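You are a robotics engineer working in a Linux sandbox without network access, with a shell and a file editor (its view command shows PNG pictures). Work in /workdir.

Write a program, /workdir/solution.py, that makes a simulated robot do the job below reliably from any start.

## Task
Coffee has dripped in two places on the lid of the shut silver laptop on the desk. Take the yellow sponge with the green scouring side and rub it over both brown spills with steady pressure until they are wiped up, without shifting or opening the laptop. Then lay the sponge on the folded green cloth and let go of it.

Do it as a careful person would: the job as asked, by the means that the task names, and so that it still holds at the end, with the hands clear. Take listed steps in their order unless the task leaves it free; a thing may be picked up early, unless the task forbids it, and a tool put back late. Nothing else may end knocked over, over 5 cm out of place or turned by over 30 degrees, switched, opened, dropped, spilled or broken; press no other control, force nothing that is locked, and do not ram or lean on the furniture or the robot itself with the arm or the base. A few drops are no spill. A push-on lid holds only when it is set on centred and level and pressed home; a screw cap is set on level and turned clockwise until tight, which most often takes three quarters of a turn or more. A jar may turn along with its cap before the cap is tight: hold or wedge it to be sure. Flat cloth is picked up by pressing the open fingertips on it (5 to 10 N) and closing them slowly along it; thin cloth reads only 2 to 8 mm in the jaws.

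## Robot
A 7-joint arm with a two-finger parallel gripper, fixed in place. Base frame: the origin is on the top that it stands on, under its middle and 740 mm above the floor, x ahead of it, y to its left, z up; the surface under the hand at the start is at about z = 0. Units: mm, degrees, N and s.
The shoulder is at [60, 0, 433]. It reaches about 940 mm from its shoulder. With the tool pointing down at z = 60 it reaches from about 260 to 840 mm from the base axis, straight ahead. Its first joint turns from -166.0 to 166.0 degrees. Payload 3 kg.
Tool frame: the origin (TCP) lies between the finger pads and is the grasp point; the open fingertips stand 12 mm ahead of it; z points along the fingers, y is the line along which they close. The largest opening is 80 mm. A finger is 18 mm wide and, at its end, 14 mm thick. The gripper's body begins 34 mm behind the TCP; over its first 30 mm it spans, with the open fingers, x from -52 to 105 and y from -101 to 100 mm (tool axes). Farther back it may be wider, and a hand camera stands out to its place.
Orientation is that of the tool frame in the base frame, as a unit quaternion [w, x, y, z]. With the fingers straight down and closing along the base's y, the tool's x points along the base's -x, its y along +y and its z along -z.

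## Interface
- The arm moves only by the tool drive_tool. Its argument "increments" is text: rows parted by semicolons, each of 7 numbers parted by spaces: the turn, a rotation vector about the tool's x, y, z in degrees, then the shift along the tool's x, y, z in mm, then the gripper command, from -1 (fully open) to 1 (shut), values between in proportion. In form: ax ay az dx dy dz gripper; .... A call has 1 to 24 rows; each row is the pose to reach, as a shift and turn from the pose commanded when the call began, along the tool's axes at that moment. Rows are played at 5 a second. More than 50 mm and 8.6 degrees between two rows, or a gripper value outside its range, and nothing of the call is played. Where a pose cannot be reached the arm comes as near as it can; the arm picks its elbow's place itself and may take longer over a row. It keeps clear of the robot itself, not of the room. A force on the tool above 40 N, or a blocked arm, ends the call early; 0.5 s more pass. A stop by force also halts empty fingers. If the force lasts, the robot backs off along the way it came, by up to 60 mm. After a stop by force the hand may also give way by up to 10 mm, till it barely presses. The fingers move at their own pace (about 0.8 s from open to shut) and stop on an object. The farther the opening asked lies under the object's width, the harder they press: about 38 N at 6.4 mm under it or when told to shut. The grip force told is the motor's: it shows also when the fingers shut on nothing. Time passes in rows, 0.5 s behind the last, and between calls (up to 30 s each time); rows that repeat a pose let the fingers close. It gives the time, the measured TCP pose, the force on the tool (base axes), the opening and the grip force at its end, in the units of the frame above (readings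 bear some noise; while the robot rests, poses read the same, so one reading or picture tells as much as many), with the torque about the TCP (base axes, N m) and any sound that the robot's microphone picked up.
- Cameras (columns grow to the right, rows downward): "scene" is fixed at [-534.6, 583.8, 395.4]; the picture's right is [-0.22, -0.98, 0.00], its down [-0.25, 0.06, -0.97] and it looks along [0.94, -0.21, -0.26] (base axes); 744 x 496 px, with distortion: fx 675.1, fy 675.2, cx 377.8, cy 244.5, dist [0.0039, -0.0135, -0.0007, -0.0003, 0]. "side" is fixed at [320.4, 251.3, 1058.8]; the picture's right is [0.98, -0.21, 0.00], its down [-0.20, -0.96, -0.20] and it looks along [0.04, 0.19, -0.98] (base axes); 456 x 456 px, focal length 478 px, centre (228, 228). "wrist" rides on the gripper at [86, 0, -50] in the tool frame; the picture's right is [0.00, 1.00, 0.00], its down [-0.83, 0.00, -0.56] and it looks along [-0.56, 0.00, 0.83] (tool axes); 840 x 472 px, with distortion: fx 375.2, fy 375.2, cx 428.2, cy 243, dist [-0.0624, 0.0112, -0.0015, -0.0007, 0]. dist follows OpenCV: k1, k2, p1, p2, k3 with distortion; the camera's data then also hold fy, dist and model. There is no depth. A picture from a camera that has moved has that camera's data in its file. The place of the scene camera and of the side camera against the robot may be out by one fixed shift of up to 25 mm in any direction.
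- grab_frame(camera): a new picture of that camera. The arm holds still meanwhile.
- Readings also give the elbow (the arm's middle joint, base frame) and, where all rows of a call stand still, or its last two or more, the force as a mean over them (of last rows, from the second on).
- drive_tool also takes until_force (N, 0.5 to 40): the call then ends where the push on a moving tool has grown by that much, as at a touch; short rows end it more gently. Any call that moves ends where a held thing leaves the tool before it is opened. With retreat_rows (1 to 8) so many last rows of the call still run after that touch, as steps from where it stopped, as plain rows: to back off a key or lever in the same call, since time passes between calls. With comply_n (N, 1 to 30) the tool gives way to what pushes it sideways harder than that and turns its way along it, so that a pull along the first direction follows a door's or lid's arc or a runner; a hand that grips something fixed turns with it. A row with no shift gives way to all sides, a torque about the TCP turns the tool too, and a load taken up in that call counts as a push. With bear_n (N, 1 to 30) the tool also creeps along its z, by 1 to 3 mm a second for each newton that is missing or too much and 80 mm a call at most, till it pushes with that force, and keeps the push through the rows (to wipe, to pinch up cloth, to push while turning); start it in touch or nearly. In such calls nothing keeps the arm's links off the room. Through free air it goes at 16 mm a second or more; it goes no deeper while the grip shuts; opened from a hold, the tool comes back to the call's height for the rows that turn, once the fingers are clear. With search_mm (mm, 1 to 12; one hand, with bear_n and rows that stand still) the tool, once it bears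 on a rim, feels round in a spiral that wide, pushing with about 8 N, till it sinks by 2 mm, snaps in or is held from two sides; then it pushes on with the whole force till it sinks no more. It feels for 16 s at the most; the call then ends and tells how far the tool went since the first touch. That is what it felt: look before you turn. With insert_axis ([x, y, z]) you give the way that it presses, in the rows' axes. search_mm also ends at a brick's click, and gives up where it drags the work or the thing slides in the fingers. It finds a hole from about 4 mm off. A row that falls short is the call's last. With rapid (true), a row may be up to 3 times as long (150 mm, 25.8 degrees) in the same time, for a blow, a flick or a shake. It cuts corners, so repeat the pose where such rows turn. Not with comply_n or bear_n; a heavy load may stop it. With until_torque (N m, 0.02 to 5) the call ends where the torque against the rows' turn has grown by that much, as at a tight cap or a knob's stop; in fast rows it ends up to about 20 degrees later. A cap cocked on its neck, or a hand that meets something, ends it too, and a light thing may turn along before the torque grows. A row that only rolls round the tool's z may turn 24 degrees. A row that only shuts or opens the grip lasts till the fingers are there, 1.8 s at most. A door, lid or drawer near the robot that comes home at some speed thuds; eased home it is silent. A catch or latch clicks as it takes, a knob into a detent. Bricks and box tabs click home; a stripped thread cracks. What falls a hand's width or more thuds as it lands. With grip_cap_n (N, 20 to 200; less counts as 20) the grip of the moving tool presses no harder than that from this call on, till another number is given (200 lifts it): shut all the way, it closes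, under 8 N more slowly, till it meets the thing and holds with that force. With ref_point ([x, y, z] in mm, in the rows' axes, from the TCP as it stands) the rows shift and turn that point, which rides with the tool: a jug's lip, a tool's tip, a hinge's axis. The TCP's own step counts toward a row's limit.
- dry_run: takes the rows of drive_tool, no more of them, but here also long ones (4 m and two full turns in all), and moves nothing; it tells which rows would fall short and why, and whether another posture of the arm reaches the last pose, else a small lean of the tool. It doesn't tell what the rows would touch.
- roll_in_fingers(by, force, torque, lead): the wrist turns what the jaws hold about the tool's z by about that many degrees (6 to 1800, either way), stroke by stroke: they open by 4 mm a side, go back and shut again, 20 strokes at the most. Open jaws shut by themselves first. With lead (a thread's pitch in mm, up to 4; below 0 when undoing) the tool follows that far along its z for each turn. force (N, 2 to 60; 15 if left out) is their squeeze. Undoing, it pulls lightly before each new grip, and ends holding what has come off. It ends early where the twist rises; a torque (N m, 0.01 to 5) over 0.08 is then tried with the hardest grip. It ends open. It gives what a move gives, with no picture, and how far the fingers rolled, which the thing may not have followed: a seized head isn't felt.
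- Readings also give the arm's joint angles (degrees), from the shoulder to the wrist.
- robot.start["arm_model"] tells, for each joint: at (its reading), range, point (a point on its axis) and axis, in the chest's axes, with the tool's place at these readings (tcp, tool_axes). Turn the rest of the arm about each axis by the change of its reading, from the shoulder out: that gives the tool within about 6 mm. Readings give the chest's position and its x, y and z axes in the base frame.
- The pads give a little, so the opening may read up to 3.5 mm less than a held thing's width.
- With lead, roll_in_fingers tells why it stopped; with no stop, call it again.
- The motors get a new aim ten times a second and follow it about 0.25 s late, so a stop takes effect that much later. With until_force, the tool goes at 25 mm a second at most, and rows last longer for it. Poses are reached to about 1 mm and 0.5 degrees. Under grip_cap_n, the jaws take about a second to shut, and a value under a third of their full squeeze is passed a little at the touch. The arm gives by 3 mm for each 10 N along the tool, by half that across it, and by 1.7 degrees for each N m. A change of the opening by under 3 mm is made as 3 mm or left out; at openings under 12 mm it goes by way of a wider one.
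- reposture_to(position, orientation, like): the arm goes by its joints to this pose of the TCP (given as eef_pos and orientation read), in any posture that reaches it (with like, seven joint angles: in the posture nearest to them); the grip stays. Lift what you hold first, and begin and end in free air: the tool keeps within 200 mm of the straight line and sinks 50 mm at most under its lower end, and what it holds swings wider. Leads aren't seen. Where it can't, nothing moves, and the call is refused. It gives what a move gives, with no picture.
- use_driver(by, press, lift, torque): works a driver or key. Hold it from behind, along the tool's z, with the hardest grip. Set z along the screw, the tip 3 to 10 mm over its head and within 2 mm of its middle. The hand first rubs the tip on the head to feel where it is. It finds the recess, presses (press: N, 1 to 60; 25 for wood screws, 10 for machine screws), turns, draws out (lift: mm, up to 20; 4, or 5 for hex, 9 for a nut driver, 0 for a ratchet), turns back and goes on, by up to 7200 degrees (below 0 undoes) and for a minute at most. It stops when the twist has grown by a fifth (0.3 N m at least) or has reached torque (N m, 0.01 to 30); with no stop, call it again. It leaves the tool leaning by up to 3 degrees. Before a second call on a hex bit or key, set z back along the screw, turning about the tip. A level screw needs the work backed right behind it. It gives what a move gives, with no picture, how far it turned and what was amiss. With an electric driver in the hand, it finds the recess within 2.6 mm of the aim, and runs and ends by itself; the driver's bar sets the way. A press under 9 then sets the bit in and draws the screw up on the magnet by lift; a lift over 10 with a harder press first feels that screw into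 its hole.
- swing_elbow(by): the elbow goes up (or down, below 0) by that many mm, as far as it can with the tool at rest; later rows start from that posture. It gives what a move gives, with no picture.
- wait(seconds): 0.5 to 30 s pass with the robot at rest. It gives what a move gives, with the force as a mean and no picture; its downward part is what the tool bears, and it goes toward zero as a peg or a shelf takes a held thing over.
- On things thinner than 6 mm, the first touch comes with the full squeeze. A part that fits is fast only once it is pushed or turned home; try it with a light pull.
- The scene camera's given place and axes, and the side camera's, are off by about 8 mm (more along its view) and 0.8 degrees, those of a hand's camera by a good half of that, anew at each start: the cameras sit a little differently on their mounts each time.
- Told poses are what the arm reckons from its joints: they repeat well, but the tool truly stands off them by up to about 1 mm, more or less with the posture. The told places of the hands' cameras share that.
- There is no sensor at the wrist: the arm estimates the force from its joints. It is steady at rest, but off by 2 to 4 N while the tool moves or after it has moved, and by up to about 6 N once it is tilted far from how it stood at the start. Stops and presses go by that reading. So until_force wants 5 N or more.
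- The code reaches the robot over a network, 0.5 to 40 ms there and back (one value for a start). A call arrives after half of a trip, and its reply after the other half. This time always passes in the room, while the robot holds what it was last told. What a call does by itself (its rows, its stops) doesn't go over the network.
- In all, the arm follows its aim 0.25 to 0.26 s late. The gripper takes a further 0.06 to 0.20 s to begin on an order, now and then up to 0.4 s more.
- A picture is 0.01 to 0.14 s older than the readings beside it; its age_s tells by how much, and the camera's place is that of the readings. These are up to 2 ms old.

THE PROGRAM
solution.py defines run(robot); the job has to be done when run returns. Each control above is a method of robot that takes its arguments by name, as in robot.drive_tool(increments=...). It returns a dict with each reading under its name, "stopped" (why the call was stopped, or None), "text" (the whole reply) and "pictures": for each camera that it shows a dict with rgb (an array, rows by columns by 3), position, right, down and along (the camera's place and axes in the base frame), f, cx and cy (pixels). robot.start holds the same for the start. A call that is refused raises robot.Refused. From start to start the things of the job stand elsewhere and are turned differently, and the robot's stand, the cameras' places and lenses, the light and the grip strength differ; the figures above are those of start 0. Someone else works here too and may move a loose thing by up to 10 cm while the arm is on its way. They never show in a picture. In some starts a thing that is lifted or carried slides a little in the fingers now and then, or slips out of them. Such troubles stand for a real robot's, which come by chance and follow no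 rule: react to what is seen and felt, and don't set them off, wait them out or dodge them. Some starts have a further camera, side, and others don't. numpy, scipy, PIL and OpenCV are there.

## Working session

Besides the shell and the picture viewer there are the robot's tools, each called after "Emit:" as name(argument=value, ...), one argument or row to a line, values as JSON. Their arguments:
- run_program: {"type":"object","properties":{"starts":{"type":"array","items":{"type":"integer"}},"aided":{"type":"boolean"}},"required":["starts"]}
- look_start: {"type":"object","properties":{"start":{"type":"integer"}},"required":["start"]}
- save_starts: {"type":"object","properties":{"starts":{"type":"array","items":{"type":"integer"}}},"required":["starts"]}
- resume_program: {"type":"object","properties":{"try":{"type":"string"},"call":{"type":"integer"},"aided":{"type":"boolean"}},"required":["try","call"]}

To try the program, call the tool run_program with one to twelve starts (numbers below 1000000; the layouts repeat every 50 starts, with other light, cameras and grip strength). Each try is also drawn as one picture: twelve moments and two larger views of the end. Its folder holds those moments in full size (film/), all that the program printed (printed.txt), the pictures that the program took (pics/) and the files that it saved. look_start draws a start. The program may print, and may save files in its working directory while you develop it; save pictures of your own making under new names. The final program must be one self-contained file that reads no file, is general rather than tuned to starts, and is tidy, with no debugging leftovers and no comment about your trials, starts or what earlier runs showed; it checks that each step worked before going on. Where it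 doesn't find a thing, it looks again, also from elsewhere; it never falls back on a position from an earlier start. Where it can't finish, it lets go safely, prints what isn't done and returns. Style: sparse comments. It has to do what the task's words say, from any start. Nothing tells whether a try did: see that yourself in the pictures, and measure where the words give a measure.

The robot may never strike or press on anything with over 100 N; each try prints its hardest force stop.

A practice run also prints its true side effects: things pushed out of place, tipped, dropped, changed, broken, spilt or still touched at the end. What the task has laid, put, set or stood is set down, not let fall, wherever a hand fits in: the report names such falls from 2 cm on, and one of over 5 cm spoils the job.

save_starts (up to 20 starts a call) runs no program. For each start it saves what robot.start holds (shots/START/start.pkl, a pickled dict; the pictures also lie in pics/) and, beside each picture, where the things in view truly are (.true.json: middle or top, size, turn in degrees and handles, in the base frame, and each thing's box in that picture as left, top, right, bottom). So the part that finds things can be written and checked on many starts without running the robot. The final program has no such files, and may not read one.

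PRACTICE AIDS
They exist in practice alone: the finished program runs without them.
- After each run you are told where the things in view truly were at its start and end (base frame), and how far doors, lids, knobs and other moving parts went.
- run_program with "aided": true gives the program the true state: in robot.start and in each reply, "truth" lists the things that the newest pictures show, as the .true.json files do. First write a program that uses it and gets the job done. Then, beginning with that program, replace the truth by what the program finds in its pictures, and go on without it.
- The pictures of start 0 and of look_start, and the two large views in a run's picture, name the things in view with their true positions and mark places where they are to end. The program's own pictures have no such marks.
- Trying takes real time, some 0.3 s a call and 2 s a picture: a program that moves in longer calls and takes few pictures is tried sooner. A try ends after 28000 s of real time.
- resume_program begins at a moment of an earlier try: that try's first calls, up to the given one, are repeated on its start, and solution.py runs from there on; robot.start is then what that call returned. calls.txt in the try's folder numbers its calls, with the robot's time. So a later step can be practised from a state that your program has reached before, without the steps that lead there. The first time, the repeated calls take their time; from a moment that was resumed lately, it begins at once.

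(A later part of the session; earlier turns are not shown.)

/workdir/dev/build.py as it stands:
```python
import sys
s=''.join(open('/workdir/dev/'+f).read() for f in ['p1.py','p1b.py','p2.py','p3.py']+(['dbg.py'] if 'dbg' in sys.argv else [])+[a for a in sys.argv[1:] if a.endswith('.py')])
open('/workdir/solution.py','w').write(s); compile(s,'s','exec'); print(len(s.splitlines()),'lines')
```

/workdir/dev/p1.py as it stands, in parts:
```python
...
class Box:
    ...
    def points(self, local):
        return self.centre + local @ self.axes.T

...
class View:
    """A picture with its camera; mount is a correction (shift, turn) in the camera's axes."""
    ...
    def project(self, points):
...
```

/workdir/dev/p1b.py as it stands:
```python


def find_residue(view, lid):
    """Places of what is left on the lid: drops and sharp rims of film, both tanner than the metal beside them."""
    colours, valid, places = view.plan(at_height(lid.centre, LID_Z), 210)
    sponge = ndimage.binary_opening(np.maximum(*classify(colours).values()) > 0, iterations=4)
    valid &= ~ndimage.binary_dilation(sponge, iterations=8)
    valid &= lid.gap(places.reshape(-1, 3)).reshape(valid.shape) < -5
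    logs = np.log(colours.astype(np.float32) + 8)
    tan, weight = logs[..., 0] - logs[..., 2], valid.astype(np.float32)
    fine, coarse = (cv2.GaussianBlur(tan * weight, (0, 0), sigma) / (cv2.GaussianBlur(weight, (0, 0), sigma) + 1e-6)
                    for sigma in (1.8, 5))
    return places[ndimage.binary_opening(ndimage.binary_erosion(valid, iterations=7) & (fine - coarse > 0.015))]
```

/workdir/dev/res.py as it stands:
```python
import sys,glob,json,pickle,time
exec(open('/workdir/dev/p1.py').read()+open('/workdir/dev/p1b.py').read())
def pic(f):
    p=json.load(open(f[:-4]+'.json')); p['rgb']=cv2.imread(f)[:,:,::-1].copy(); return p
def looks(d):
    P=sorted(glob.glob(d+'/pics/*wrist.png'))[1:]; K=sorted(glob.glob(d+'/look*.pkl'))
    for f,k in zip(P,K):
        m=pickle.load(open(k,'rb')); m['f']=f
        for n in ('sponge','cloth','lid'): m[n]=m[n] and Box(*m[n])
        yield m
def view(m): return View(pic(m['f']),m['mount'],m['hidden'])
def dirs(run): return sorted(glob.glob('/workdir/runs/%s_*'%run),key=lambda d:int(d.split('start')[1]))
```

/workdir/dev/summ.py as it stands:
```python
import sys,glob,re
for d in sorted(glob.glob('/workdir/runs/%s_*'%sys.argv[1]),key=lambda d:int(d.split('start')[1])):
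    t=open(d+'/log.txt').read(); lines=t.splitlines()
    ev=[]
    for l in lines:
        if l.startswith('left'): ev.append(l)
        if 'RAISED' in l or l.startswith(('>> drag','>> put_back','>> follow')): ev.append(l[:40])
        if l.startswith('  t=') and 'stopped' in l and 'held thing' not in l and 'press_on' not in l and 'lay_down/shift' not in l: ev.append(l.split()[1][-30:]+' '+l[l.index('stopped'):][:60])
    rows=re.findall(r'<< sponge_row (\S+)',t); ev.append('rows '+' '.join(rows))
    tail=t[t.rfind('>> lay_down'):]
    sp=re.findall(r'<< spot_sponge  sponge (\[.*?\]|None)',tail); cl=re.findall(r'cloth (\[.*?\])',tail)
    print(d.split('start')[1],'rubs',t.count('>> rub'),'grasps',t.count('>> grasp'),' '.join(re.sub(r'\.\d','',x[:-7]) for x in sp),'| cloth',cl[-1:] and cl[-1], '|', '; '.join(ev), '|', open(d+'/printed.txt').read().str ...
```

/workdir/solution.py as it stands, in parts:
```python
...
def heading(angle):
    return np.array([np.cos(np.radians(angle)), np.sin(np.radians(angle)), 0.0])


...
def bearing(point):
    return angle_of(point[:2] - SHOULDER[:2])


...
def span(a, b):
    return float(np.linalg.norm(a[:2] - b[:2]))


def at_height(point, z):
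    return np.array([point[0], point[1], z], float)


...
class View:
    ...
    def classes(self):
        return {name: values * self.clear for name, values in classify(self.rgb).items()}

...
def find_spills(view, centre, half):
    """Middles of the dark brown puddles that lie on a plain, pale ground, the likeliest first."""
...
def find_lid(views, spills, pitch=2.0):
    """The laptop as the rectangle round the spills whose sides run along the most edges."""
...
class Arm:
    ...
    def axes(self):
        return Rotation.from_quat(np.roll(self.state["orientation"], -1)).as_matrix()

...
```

Emit:
run_program(
  starts=[25,0,1,2,3,38],
  aided=true,
)

```text
start 25: the program ran to its end; ended at 336 s after 196 calls; force stops 0; side effects: none; picture: runs/024_start25/film.png
truly, at the start (base frame, mm): sponge middle [298.0, 426.0, 16.0]; folded cleaning cloth middle [505.0, 562.0, 10.0], turned 69.0 degrees; laptop lid middle [418.0, 233.0, 24.0], turned to -0.0 degrees (shut 0.0, open 125.0); laptop middle [419.0, 232.0, 8.0], turned -135.0 degrees; computer mouse middle [233.0, 67.0, 17.0], turned -53.0 degrees
truly, at the end (base frame, mm): sponge middle [498.0, 561.0, 36.0]; folded cleaning cloth middle [502.0, 561.0, 10.0], turned 68.0 degrees; laptop lid middle [418.0, 233.0, 24.0], turned to -0.0 degrees (shut 0.0, open 125.0); laptop middle [419.0, 232.0, 8.0], turned -135.0 degrees; computer mouse middle [233.0, 67.0, 17.0], turned -53.0 degrees; document envelope middle [789.0, 444.0, 222.0], turned -134.0 degrees; agenda middle [791.0, 435.0, 207.0], turned -134.0 degrees; document envelope middle [788.0, 448.0, 155.0], turned -136.0 degrees
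truly, parts that move: laptop lid turns from 0 (shut) to 125 (open) degrees: -0 at the start, -0 to -0 on the way, -0 at the end; desk window left crank turns from 0 (shut) to 1440 (open) degrees: 0 at the start, 0 to 0 on the way, 0 at the end

start 0: the program ran to its end; ended at 220 s after 146 calls; force stops 0; side effects: none; picture: runs/024_start0/film.png
truly, at the start (base frame, mm): sponge middle [259.0, 411.0, 16.0]; folded cleaning cloth middle [561.0, 692.0, 10.0], turned -172.0 degrees; laptop lid middle [347.0, 233.0, 24.0], turned to -0.0 degrees (shut 0.0, open 125.0); laptop middle [348.0, 232.0, 8.0], turned -135.0 degrees; computer mouse middle [162.0, 67.0, 17.0], turned -53.0 degrees
truly, at the end (base frame, mm): sponge middle [563.0, 689.0, 36.0]; folded cleaning cloth middle [561.0, 692.0, 10.0], turned -172.0 degrees; laptop lid middle [347.0, 233.0, 24.0], turned to -0.0 degrees (shut 0.0, open 125.0); laptop middle [348.0, 232.0, 8.0], turned -135.0 degrees; document envelope middle [718.0, 444.0, 222.0], turned -134.0 degrees; agenda middle [720.0, 435.0, 207.0], turned -134.0 degrees; document envelope middle [718.0, 448.0, 155.0], turned -136.0 degrees; report middle [725.0, 438.0, 197.0], turned -133.0 degrees; magazine middle [726.0, 438.0, 215.0], turned -134.0 degrees; stuffed envelope middle [729.0, 439.0, 227.0], turned -138.0 degrees; stuffed envelope middle [727.0, 454.0, 161.0], turned -132.0 degrees; time book middle [725.0, 439.0, 135.0], turned -133.0 degrees; magazine middle [720.0, 433.0, 97.0], turned -133.0 degrees; stuffed envelope middle [724.0, 447.0, 103.0], turned -136.0 degrees; diary middle [721.0, 445.0, 88.0], turned -135.0 degrees; report middle [734.0, 446.0, 145.0], turned -133.0 degrees
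truly, parts that move: laptop lid turns from 0 (shut) to 125 (open) degrees: -0 at the start, -0 to -0 on the way, -0 at the end; desk window left crank turns from 0 (shut) to 1440 (open) degrees: 0 at the start, 0 to 0 on the way, 0 at the end

start 1: the program ran to its end; ended at 214 s after 142 calls; force stops 0; side effects: none; picture: runs/024_start1/film.png
truly, at the start (base frame, mm): sponge middle [365.0, 437.0, 16.0]; folded cleaning cloth middle [610.0, 648.0, 10.0], turned -43.0 degrees
truly, at the end (base frame, mm): sponge middle [609.0, 645.0, 36.0]; folded cleaning cloth middle [610.0, 648.0, 10.0], turned -43.0 degrees; laptop lid middle [418.0, 233.0, 24.0], turned to -0.0 degrees (shut 0.0, open 125.0); laptop middle [419.0, 232.0, 8.0], turned -135.0 degrees; computer mouse middle [233.0, 67.0, 17.0], turned -53.0 degrees; document envelope middle [789.0, 443.0, 222.0], turned -134.0 degrees; agenda middle [791.0, 435.0, 207.0], turned -134.0 degrees; document envelope middle [788.0, 448.0, 155.0], turned -136.0 degrees; report middle [796.0, 438.0, 197.0], turned -133.0 degrees; magazine middle [796.0, 437.0, 215.0], turned -134.0 degrees; stuffed envelope middle [800.0, 439.0, 227.0], turned -138.0 degrees; time book middle [796.0, 439.0, 135.0], turned -133.0 degrees; stuffed envelope middle [798.0, 453.0, 161.0], turned -132.0 degrees; magazine middle [791.0, 433.0, 97.0], turned -133.0 degrees; stuffed envelope middle [795.0, 447.0, 103.0], turned -136.0 degrees; diary middle [792.0, 445.0, 88.0], turned -135.0 degrees
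truly, parts that move: laptop lid turns from 0 (shut) to 125 (open) degrees: -0 at the start, -0 to -0 on the way, -0 at the end; desk window left crank turns from 0 (shut) to 1440 (open) degrees: 0 at the start, 0 to 0 on the way, 0 at the end

start 2: the program ran to its end; ended at 233 s after 151 calls; force stops 0; side effects: none; picture: runs/024_start2/film.png
truly, at the start (base frame, mm): sponge middle [249.0, 368.0, 16.0]; folded cleaning cloth middle [504.0, 541.0, 10.0], turned 42.0 degrees; desk window left crank middle [635.0, -47.0, 365.0], turned to 0.0 degrees (shut 0.0, open 1440.0); pencil middle [398.0, -120.0, 82.0], turned -90.0 degrees; ballpoint pen middle [416.0, -127.0, 78.0], turned -150.0 degrees; ballpoint pen middle [418.0, -147.0, 78.0], turned 150.0 degrees; ballpoint pen middle [381.0, -129.0, 78.0], turned -30.0 degrees; pencil middle [401.0, -156.0, 82.0], turned 90.0 degrees; ballpoint pen middle [383.0, -149.0, 78.0], turned 30.0 degrees; pen mug middle [388.0, -150.0, 52.0], turned -45.0 degrees; laptop lid middle [382.0, 197.0, 24.0], turned to -0.0 degrees (shut 0.0, open 125.0); laptop middle [383.0, 197.0, 8.0], turned -135.0 degrees; computer mouse middle [197.0, 32.0, 17.0], turned -53.0 degrees; phone stand middle [265.0, -229.0, 43.0], turned -135.0 degrees
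truly, at the end (base frame, mm): sponge middle [503.0, 546.0, 36.0]; folded cleaning cloth middle [504.0, 541.0, 10.0], turned 42.0 degrees; laptop lid middle [382.0, 197.0, 24.0], turned to -0.0 degrees (shut 0.0, open 125.0); laptop middle [383.0, 197.0, 8.0], turned -135.0 degrees; document envelope middle [753.0, 408.0, 222.0], turned -134.0 degrees; document envelope middle [753.0, 413.0, 155.0], turned -136.0 degrees; agenda middle [756.0, 400.0, 207.0], turned -134.0 degrees; report middle [761.0, 403.0, 197.0], turned -133.0 degrees; magazine middle [761.0, 402.0, 215.0], turned -134.0 degrees; stuffed envelope middle [763.0, 418.0, 161.0], turned -132.0 degrees; stuffed envelope middle [764.0, 404.0, 227.0], turned -138.0 degrees; time book middle [761.0, 404.0, 135.0], turned -133.0 degrees; magazine middle [755.0, 398.0, 97.0], turned -133.0 degrees; stuffed envelope middle [760.0, 412.0, 103.0], turned -136.0 degrees; diary middle [757.0, 410.0, 88.0], turned -135.0 degrees; report middle [770.0, 410.0, 145.0], turned -133.0 degrees
truly, parts that move: desk window left crank turns from 0 (shut) to 1440 (open) degrees: 0 at the start, 0 to 0 on the way, 0 at the end; laptop lid turns from 0 (shut) to 125 (open) degrees: -0 at the start, -0 to -0 on the way, -0 at the end

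start 3: the program ran to its end; ended at 239 s after 156 calls; force stops 0; side effects: none; picture: runs/024_start3/film.png
truly, at the start (base frame, mm): sponge middle [337.0, 518.0, 16.0]; folded cleaning cloth middle [575.0, 691.0, 10.0], turned -72.0 degrees; laptop lid middle [347.0, 233.0, 24.0], turned to -0.0 degrees (shut 0.0, open 125.0); laptop middle [348.0, 232.0, 8.0], turned -135.0 degrees; computer mouse middle [162.0, 67.0, 17.0], turned -53.0 degrees
truly, at the end (base frame, mm): sponge middle [573.0, 687.0, 37.0]; folded cleaning cloth middle [575.0, 691.0, 10.0], turned -72.0 degrees; laptop lid middle [347.0, 233.0, 24.0], turned to -0.0 degrees (shut 0.0, open 125.0); laptop middle [348.0, 232.0, 8.0], turned -135.0 degrees; document envelope middle [718.0, 443.0, 222.0], turned -134.0 degrees; agenda middle [721.0, 435.0, 207.0], turned -134.0 degrees; document envelope middle [718.0, 448.0, 155.0], turned -136.0 degrees; report middle [725.0, 438.0, 197.0], turned -133.0 degrees; magazine middle [726.0, 437.0, 215.0], turned -134.0 degrees; stuffed envelope middle [729.0, 439.0, 227.0], turned -138.0 degrees; stuffed envelope middle [727.0, 453.0, 161.0], turned -132.0 degrees; time book middle [725.0, 439.0, 135.0], turned -133.0 degrees; magazine middle [720.0, 433.0, 97.0], turned -133.0 degrees; stuffed envelope middle [725.0, 447.0, 103.0], turned -136.0 degrees; diary middle [721.0, 445.0, 88.0], turned -135.0 degrees; report middle [734.0, 445.0, 145.0], turned -133.0 degrees
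truly, parts that move: laptop lid turns from 0 (shut) to 125 (open) degrees: -0 at the start, -0 to -0 on the way, -0 at the end; desk window left crank turns from 0 (shut) to 1440 (open) degrees: 0 at the start, 0 to 0 on the way, 0 at the end

start 38: the program ran to its end; ended at 238 s after 152 calls; force stops 0; side effects: none; picture: runs/024_start38/film.png
truly, at the start (base frame, mm): sponge middle [232.0, 393.0, 16.0]; folded cleaning cloth middle [494.0, 616.0, 10.0], turned 81.0 degrees
truly, at the end (base frame, mm): sponge middle [492.0, 614.0, 36.0]; folded cleaning cloth middle [494.0, 616.0, 10.0], turned 81.0 degrees; laptop lid middle [382.0, 268.0, 24.0], turned to -0.0 degrees (shut 0.0, open 125.0); laptop middle [383.0, 267.0, 8.0], turned -135.0 degrees; computer mouse middle [197.0, 103.0, 17.0], turned -53.0 degrees; document envelope middle [753.0, 479.0, 222.0], turned -134.0 degrees; document envelope middle [753.0, 483.0, 155.0], turned -136.0 degrees; report middle [761.0, 474.0, 197.0], turned -133.0 degrees; magazine middle [761.0, 473.0, 215.0], turned -134.0 degrees; stuffed envelope middle [764.0, 474.0, 227.0], turned -138.0 degrees; time book middle [761.0, 474.0, 135.0], turned -133.0 degrees; stuffed envelope middle [763.0, 489.0, 161.0], turned -132.0 degrees; magazine middle [755.0, 469.0, 97.0], turned -133.0 degrees; stuffed envelope middle [760.0, 483.0, 103.0], turned -136.0 degrees; diary middle [757.0, 481.0, 88.0], turned -135.0 degrees
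truly, parts that move: laptop lid turns from 0 (shut) to 125 (open) degrees: -0 at the start, -0 to -0 on the way, -0 at the end
```

```bash
cd /workdir/dev && python3 summ.py 024 | cut -c1-420; python3 lids.py 024; for s in 0 1 2 3 38; do echo == $s; awk '/FAULT/{f=1} f' ../runs/024_start$s/log.txt | grep "<< spot_sponge\|>> drag\|<< grasp" | sed 's/cloth.*//' | head -5; done
```

```text
0 rubs 8 grasps 2 [566 688 [566 689 | cloth [564.4 689.4   9.5] | >> put_back; rows 142 206 | 
1 rubs 8 grasps 2 [611 646 [611 646 | cloth [608.2 645.    9.5] | >> put_back; rows 150 211 | 
2 rubs 8 grasps 2 [506 545 [505 546.  | cloth [503.5 544.5   9.5] | >> put_back; >> follow_laptop; rows 169 249 | 
3 rubs 8 grasps 2 [575 687 [575 687 | cloth [576.  691.3   9.5] | >> put_back; >> follow_laptop; rows 132 197 | 
25 rubs 8 grasps 3 [500 561 [500 561 | cloth [499.4 559.6   9.5] | << lay_down RAISED Slipped ; >> put_back; >> drag [-56.3 -20.6   0. ]; >> drag [-56.4 -20.5   0. ]; >> drag [-16.6 -22.7   0. ]; rows nan nan 186 257 | 
38 rubs 8 grasps 2 [494 614.  [494 613 | cloth [491.7 614.2   9.5] | >> put_back; >> follow_laptop; rows 189 267 | 
== 0
<< spot_sponge  sponge [361.5 225.2  44. ] yaw 42.5 up 1.00 
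<< spot_sponge  sponge [361.1 225.2  44. ] yaw 42.5 up 1.00 
<< spot_sponge  sponge [361.2 225.   44. ] yaw 42.0 up 1.00 
<< grasp True sponge None 
<< spot_sponge  sponge [566.5 688.8  35. ] yaw 144.0 up 1.00 
== 1
<< spot_sponge  sponge [404.7 242.2  44. ] yaw 35.0 up 1.00 
<< spot_sponge  sponge [404.3 241.4  44. ] yaw 35.0 up 1.00 
<< spot_sponge  sponge [404.7 240.9  44. ] yaw 35.0 up 1.00 
<< grasp True sponge None 
<< spot_sponge  sponge [611.5 646.2  35. ] yaw 138.5 up 1.00 
== 2
<< spot_sponge  sponge [394.  172.4  44. ] yaw 30.0 up 1.00 
<< spot_sponge  sponge [392.5 172.6  44. ] yaw 30.0 up 1.00 
<< spot_sponge  sponge [392.6 172.9  44. ] yaw 30.0 up 1.00 
<< grasp True sponge None 
<< spot_sponge  sponge [506.1 545.9  35. ] yaw 140.5 up 1.00 
== 3
<< spot_sponge  sponge [341.6 224.4  44. ] yaw 35.0 up 1.00 
<< spot_sponge  sponge [340.6 224.9  44. ] yaw 35.5 up 1.00 
<< spot_sponge  sponge [340.4 225.1  44. ] yaw 35.5 up 1.00 
<< grasp True sponge None 
<< spot_sponge  sponge [575.1 687.7  35. ] yaw 146.5 up 1.00 
== 38
<< spot_sponge  sponge [414.  272.7  44. ] yaw 30.0 up 1.00 
<< spot_sponge  sponge [413.5 272.6  44. ] yaw 30.0 up 1.00 
<< spot_sponge  sponge [413.8 272.4  44. ] yaw 29.5 up 1.00 
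<< grasp True sponge None 
<< spot_sponge  sponge [494.7 614.   35. ] yaw 145.0 up 1.00 
```

View /workdir/dev/m.png

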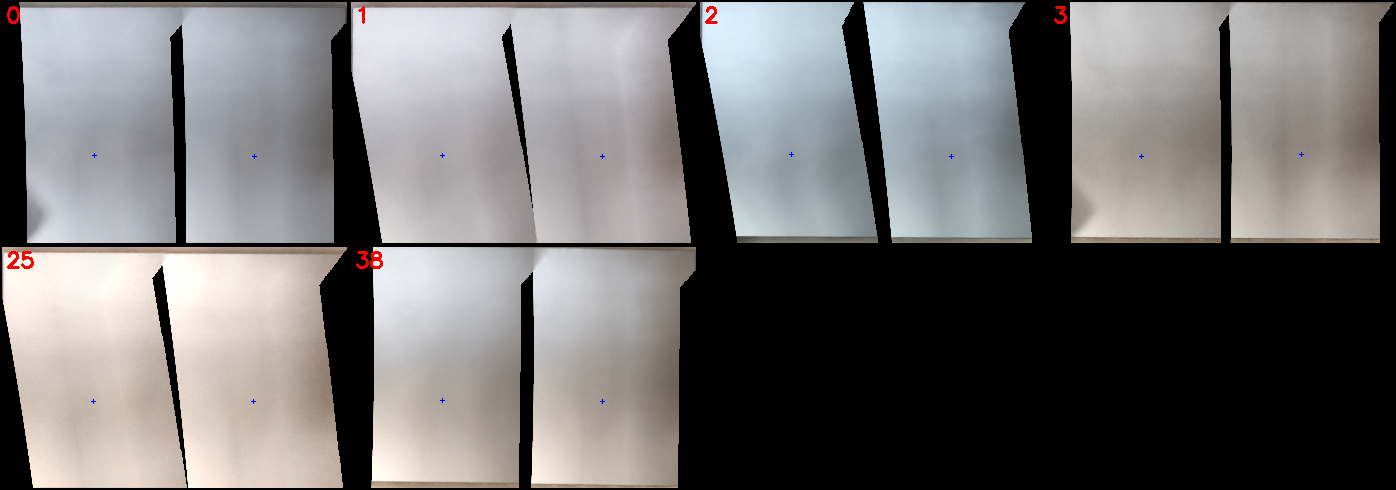

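```bash
cd /workdir/dev && cat > t13.py <<'E'
exec(open('res.py').read())
rows=[]
for s in (0,3):
    L=list(looks('/workdir/runs/024_start%d'%s)); lid=L[-1]['lid']; mount=L[-1]['mount']
    X,Y=np.meshgrid(np.arange(-172,173.),np.arange(-120,121.)); P=lid.points(np.stack([X,Y,0*X+14],-1)); ims=[]
    ch=L[:2]+[m for m in L if m['holding'] and 210<m['p'][2]<230][-2:]
    for m in ch:
        v=View(pic(m['f']),mount,m['hidden']); px=v.project(P).astype(np.float32)
        im=cv2.remap(v.rgb,px,None,cv2.INTER_LINEAR)[:,:,::-1].copy(); cv2.putText(im,m['f'][-21:-10],(4,20),0,0.6,(0,0,255),2); ims.append(np.pad(im,((2,2),(2,2),(0,0))))
    rows.append(np.hstack(ims))
cv2.imwrite('m.png',np.vstack(rows))
E
python3 t13.py
```

```text
(no output)
```

View /workdir/dev/m.png

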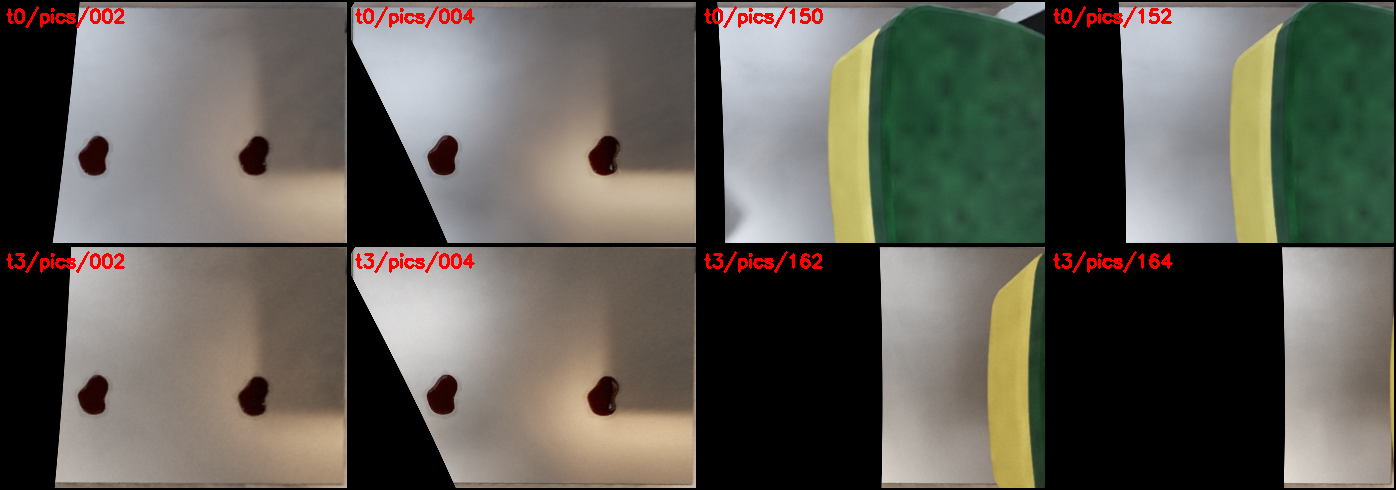

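```bash
cd /workdir/dev && ls ../runs/024_start0/film; cat > t13.py <<'E'
exec(open('res.py').read())
rows=[]
for s in (0,3):
    L=list(looks('/workdir/runs/024_start%d'%s)); lid=L[-1]['lid']; mount=L[-1]['mount']
    X,Y=np.meshgrid(np.arange(-172,173.),np.arange(-120,121.)); P=lid.points(np.stack([X,Y,0*X+14],-1)); ims=[]
    for m in L:
        v=View(pic(m['f']),mount,m['hidden']); px=v.project(P).astype(np.float32)
        ok=cv2.remap(v.clear,px,None,cv2.INTER_NEAREST)
        if not ok[200:225,20:45].all(): continue
        im=cv2.remap(v.rgb,px,None,cv2.INTER_LINEAR)[:,:,::-1].copy(); cv2.putText(im,m['f'][-21:-10],(4,20),0,0.6,(0,0,255),2); cv2.circle(im,(30,212),32,(255,0,0),1); ims.append(np.pad(im,((2,2),(2,2),(0,0))))
    ims=ims[-4:]; ims+=[ims[0]*0]*(4-len(ims)); rows.append(np.hstack(ims))
cv2.imwrite('m.png',np.vstack(rows))
E
python3 t13.py
```

```text
00_0s.png
01_25s.png
02_37s.png
03_57s.png
04_70s.png
05_88s.png
06_100s.png
07_121s.png
08_138s.png
09_163s.png
10_196s.png
11_220s.png
```

View /workdir/dev/m.png

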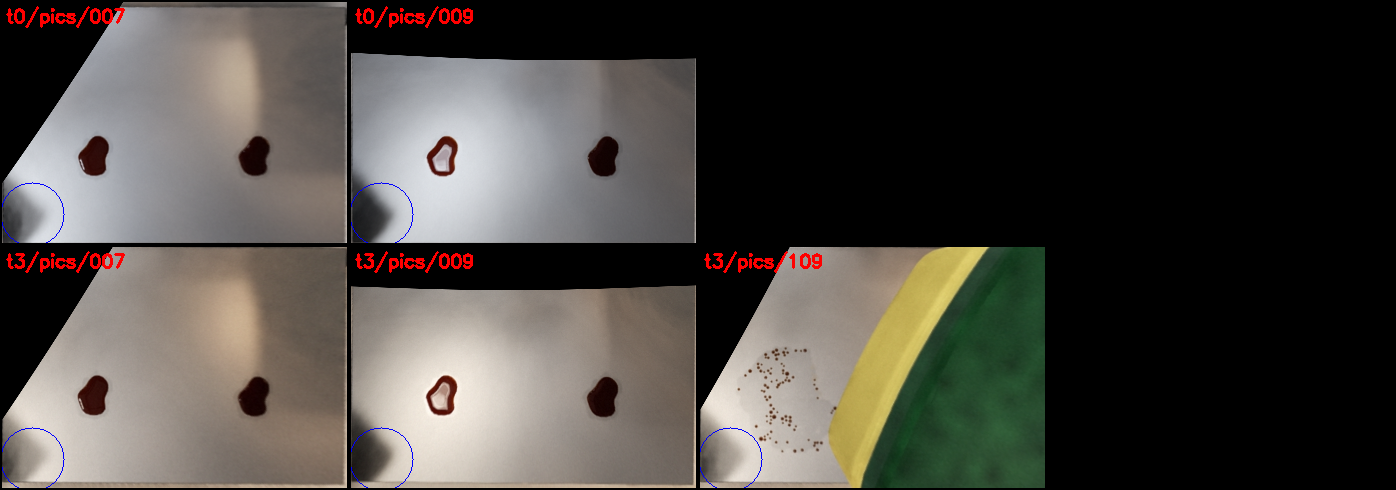

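```bash
cd /workdir/dev && cp p3.py p3_dbg.py && sed -i '/^ *L("/d' p3.py && python3 build.py && grep -n "L(\|open(\|pickle\|truth\|print(" ../solution.py; awk 'length>120' ../solution.py; python3 -m pyflakes ../solution.py 2>&1 | head; python3 - <<'E'
import ast,re
s=open('/workdir/solution.py').read(); t=ast.parse(s)
names=[n.name for n in ast.walk(t) if isinstance(n,(ast.FunctionDef,ast.ClassDef))]+[x.id for n in t.body if isinstance(n,ast.Assign) for x in n.targets if isinstance(x,ast.Name)]+[a.asname or a.name for n in t.body if isinstance(n,(ast.Import,ast.ImportFrom)) for a in n.names]
print([n for n in names if len(re.findall(r'\b%s\b'%n,s))<2])
E
grep -n "#" ../solution.py; sed -n '/^def fit_sponge/,/^def find_cloth/p' ../solution.py; sed -n '/    def pick_up/,/    def grasp/p' ../solution.py
cat > lids2.py <<'E'
exec(open('res.py').read())
ims=[]
for d in dirs(sys.argv[1]):
    F=sorted(glob.glob(d+'/pics/*wrist.png'))[1:]; V=[View(pic(f)) for f in F]
    k=next(k for k,v in enumerate(V) if len(find_spills(v,1.25*at_height(v.origin,0)+80*heading(bearing(v.origin)),380))>=2)
    sp=find_spills(V[k],1.25*at_height(V[k].origin,0)+80*heading(bearing(V[k].origin)),380)[:2]; lid=find_lid(V[k:k+4],sp)
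    X,Y=np.meshgrid(np.arange(-172,173.),np.arange(-120,121.)); P=lid.points(np.stack([X,Y,0*X+14],-1))
    acc=np.zeros((241,345,3)); w=np.zeros((241,345)); last={}
    for v in V[k+4:]:
        if 245<v.origin[2]<295 and abs(v.axes[2,2]+np.cos(np.radians(24)))<0.025 and (v.classes['green'][250:,300:540]>0).mean()>0.15:
            last.setdefault(int(np.argmin([span(s,v.origin) for s in sp])),[]).append(v)
    for v in [v for l in last.values() for v in l[-2:]]:
        px=v.project(P).astype(np.float32); c=cv2.remap(v.rgb,px,None,cv2.INTER_LINEAR)
        m=ndimage.binary_dilation(ndimage.binary_opening(np.maximum(*v.classes.values())>0,iterations=4),iterations=8); top=np.nonzero(m.any(1))[0].min(); cl=np.ones(m.shape,np.uint8); cl[top:]=0
        ok=cv2.remap(cl,px,None,cv2.INTER_NEAREST); wt=cv2.distanceTransform(np.pad(ok,1,mode='edge'),cv2.DIST_L2,3)[1:-1,1:-1].clip(0,30)
        acc+=c*wt[...,None]; w+=wt
    im=(acc/(w[...,None]+1e-6)).astype(np.uint8)[:,:,::-1].copy()
    for s in sp:
        q=((s-lid.centre)@lid.axes)[:2]+[172,120]; cv2.drawMarker(im,tuple(q.astype(int).tolist()),(255,0,0),0,5)
    cv2.putText(im,d.split('start')[1],(4,20),0,0.7,(0,0,255),2); ims.append(np.pad(im,((2,2),(2,2),(0,0)))); print(d,[len(l) for l in last.values()])
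while len(ims)%4: ims.append(ims[0]*0)
cv2.imwrite('m.png',np.vstack([np.hstack(ims[k:k+4]) for k in range(0,len(ims),4)]))
E
python3 lids2.py 024
```

```text
952 lines
943:        print(f"Stopped: {trouble}.")
950:        print("Not done: the lid was not seen to be clean.")
952:        print("Not done: the sponge is not on the cloth.")
python3.13: No module named pyflakes
[]
28:# ---------------------------------------------------------------- geometry
112:# ---------------------------------------------------------------- pictures
199:# ---------------------------------------------------------------- sponge and cloth
330:# ---------------------------------------------------------------- laptop and spills
435:# ---------------------------------------------------------------- arm
532:            # The soft sponge can read as lost for a moment although it is still gripped.
590:# ---------------------------------------------------------------- job
597:# Sideways start and end of each rub across a spill, and the length of its strokes.
619:    # ------------------------------------------------------------ looking
692:    # ------------------------------------------------------------ picking up
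710:                # It leans on an edge: slide it toward where it last lay flat.
806:    # ------------------------------------------------------------ wiping
873:    # ------------------------------------------------------------ laying down
def fit_sponge(view, box, maps, halvings, tilt):
    """Refine a sponge's place and yaw, and its tilt in steps of this size; its lowest point keeps its level."""
    def moved(change):
        axes = turn(UP, change[2]) @ box.axes @ turn(at_height(change[3:], 0), 1.0)
        z = box.centre[2] + (np.abs(axes[2]) - np.abs(box.axes[2])) @ SPONGE / 2
        return Box(view.in_line(box.centre + at_height(change, 0), z), SPONGE, axes)

    change, score = climb(lambda c: sponge_match(view, moved(c), maps)[0] @ [2, 1],
                          np.zeros(5), [4, 4, 4, tilt, tilt], halvings)
    return replace(moved(change), score=score)


def is_sponge(view, box):
    sums, counts = sponge_match(view, box, (view.classes["yellow"], view.classes["green"]))
    return counts.min() > 0.015 * counts.sum() > 2 and (sums > 0.25 * counts).all() and sums.sum() > 0.6 * counts.sum()


def find_sponge(view, lid, cloth=None, near=None):
    """The sponge on the desk, the lid or the cloth: on either face, on its side or leaning on an edge."""
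    yellow, green = view.classes["yellow"], view.classes["green"]
    labels, _ = ndimage.label(yellow > 0)
    touching = np.unique(labels[ndimage.binary_dilation(green > 0, iterations=4)])
    if cloth is not None:
        green = green_beside(view, cloth.points(CLOTH_BODY))
    seeds = [(0, seed) for seed in view.blobs(np.isin(labels, touching[touching > 0]), 25, 60, 11000)]
    seeds += [(1, seed) for seed in view.blobs(green > 0, 35, 600, 11000)]

    def search(rests, supports, tilt):
        def level_at(point):
            return max((thing.size[2] for thing in supports if thing.gap(point)[0] < 0), default=0.0)

        rough = [] if near is None else [fit_sponge(view, near, (yellow, green), 1, tilt)]
        for (part, seed), rest in product(seeds, rests):
            for level in {0.0, *(thing.size[2] for thing in supports if thing.gap(seed)[0] < 60)}:
                middle = view.in_line(seed, level + np.abs(rest[2]) @ SPONGE / 2)
                boxes = [centre_on(view, Box(middle, SPONGE, turn(UP, yaw) @ rest), part, middle)
                         for yaw in range(0, 180 if abs(rest[2, 2]) > 0.99 else 360, 15)]
                boxes.sort(key=lambda box: -sponge_match(view, box, (yellow, green))[0] @ [2, 1])
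                fits = [fit_sponge(view, box, (yellow, green), 1, tilt) for box in boxes[:2]]
                rough += [box for box in fits if level_at(box.centre) == level]
        rough.sort(key=lambda box: -box.score)
        fine = [fit_sponge(view, box, (yellow, green), 4, tilt) for box in rough[:5]]
        return max((box for box in fine if is_sponge(view, box)), key=lambda box: box.score, default=None)

    return search(FLAT, list(filter(None, (lid, cloth))), 0) or search(LEANING, [], 6)


def find_cloth(view, sponge=None, near=None):
    def pick_up(self):
        for _ in range(14):
            if not self.sponge and not any(map(self.spot_sponge, self.overviews())):
                raise Unfinished("the sponge was not found")
            expected = self.sponge.centre
            if self.taken_from and 0.5 < abs(self.sponge.axes[2, 2]) < 0.99:
                # It leans on an edge: slide it toward where it last lay flat.
                self.drag(60 * heading(angle_of(self.taken_from[0] - expected)))
                self.sponge = None
                continue
            self.arm.set_opening(OPEN)
            self.hover(polar(bearing(expected), np.clip(radius(expected), 320, 740), 160),
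                       rolls_along(expected, self.sponge.yaw)[0])
            if self.spot_sponge(self.look()) and span(self.sponge.centre, expected) < 40 and self.grasp():
                return
        raise Unfinished("the sponge could not be picked up")

    def grasp(self):
/workdir/runs/024_start0 [2, 2]
/workdir/runs/024_start1 [2, 2]
/workdir/runs/024_start2 [2, 2]
/workdir/runs/024_start3 [2, 2]
/workdir/runs/024_start25 [2, 2]
/workdir/runs/024_start38 [3, 2]
```

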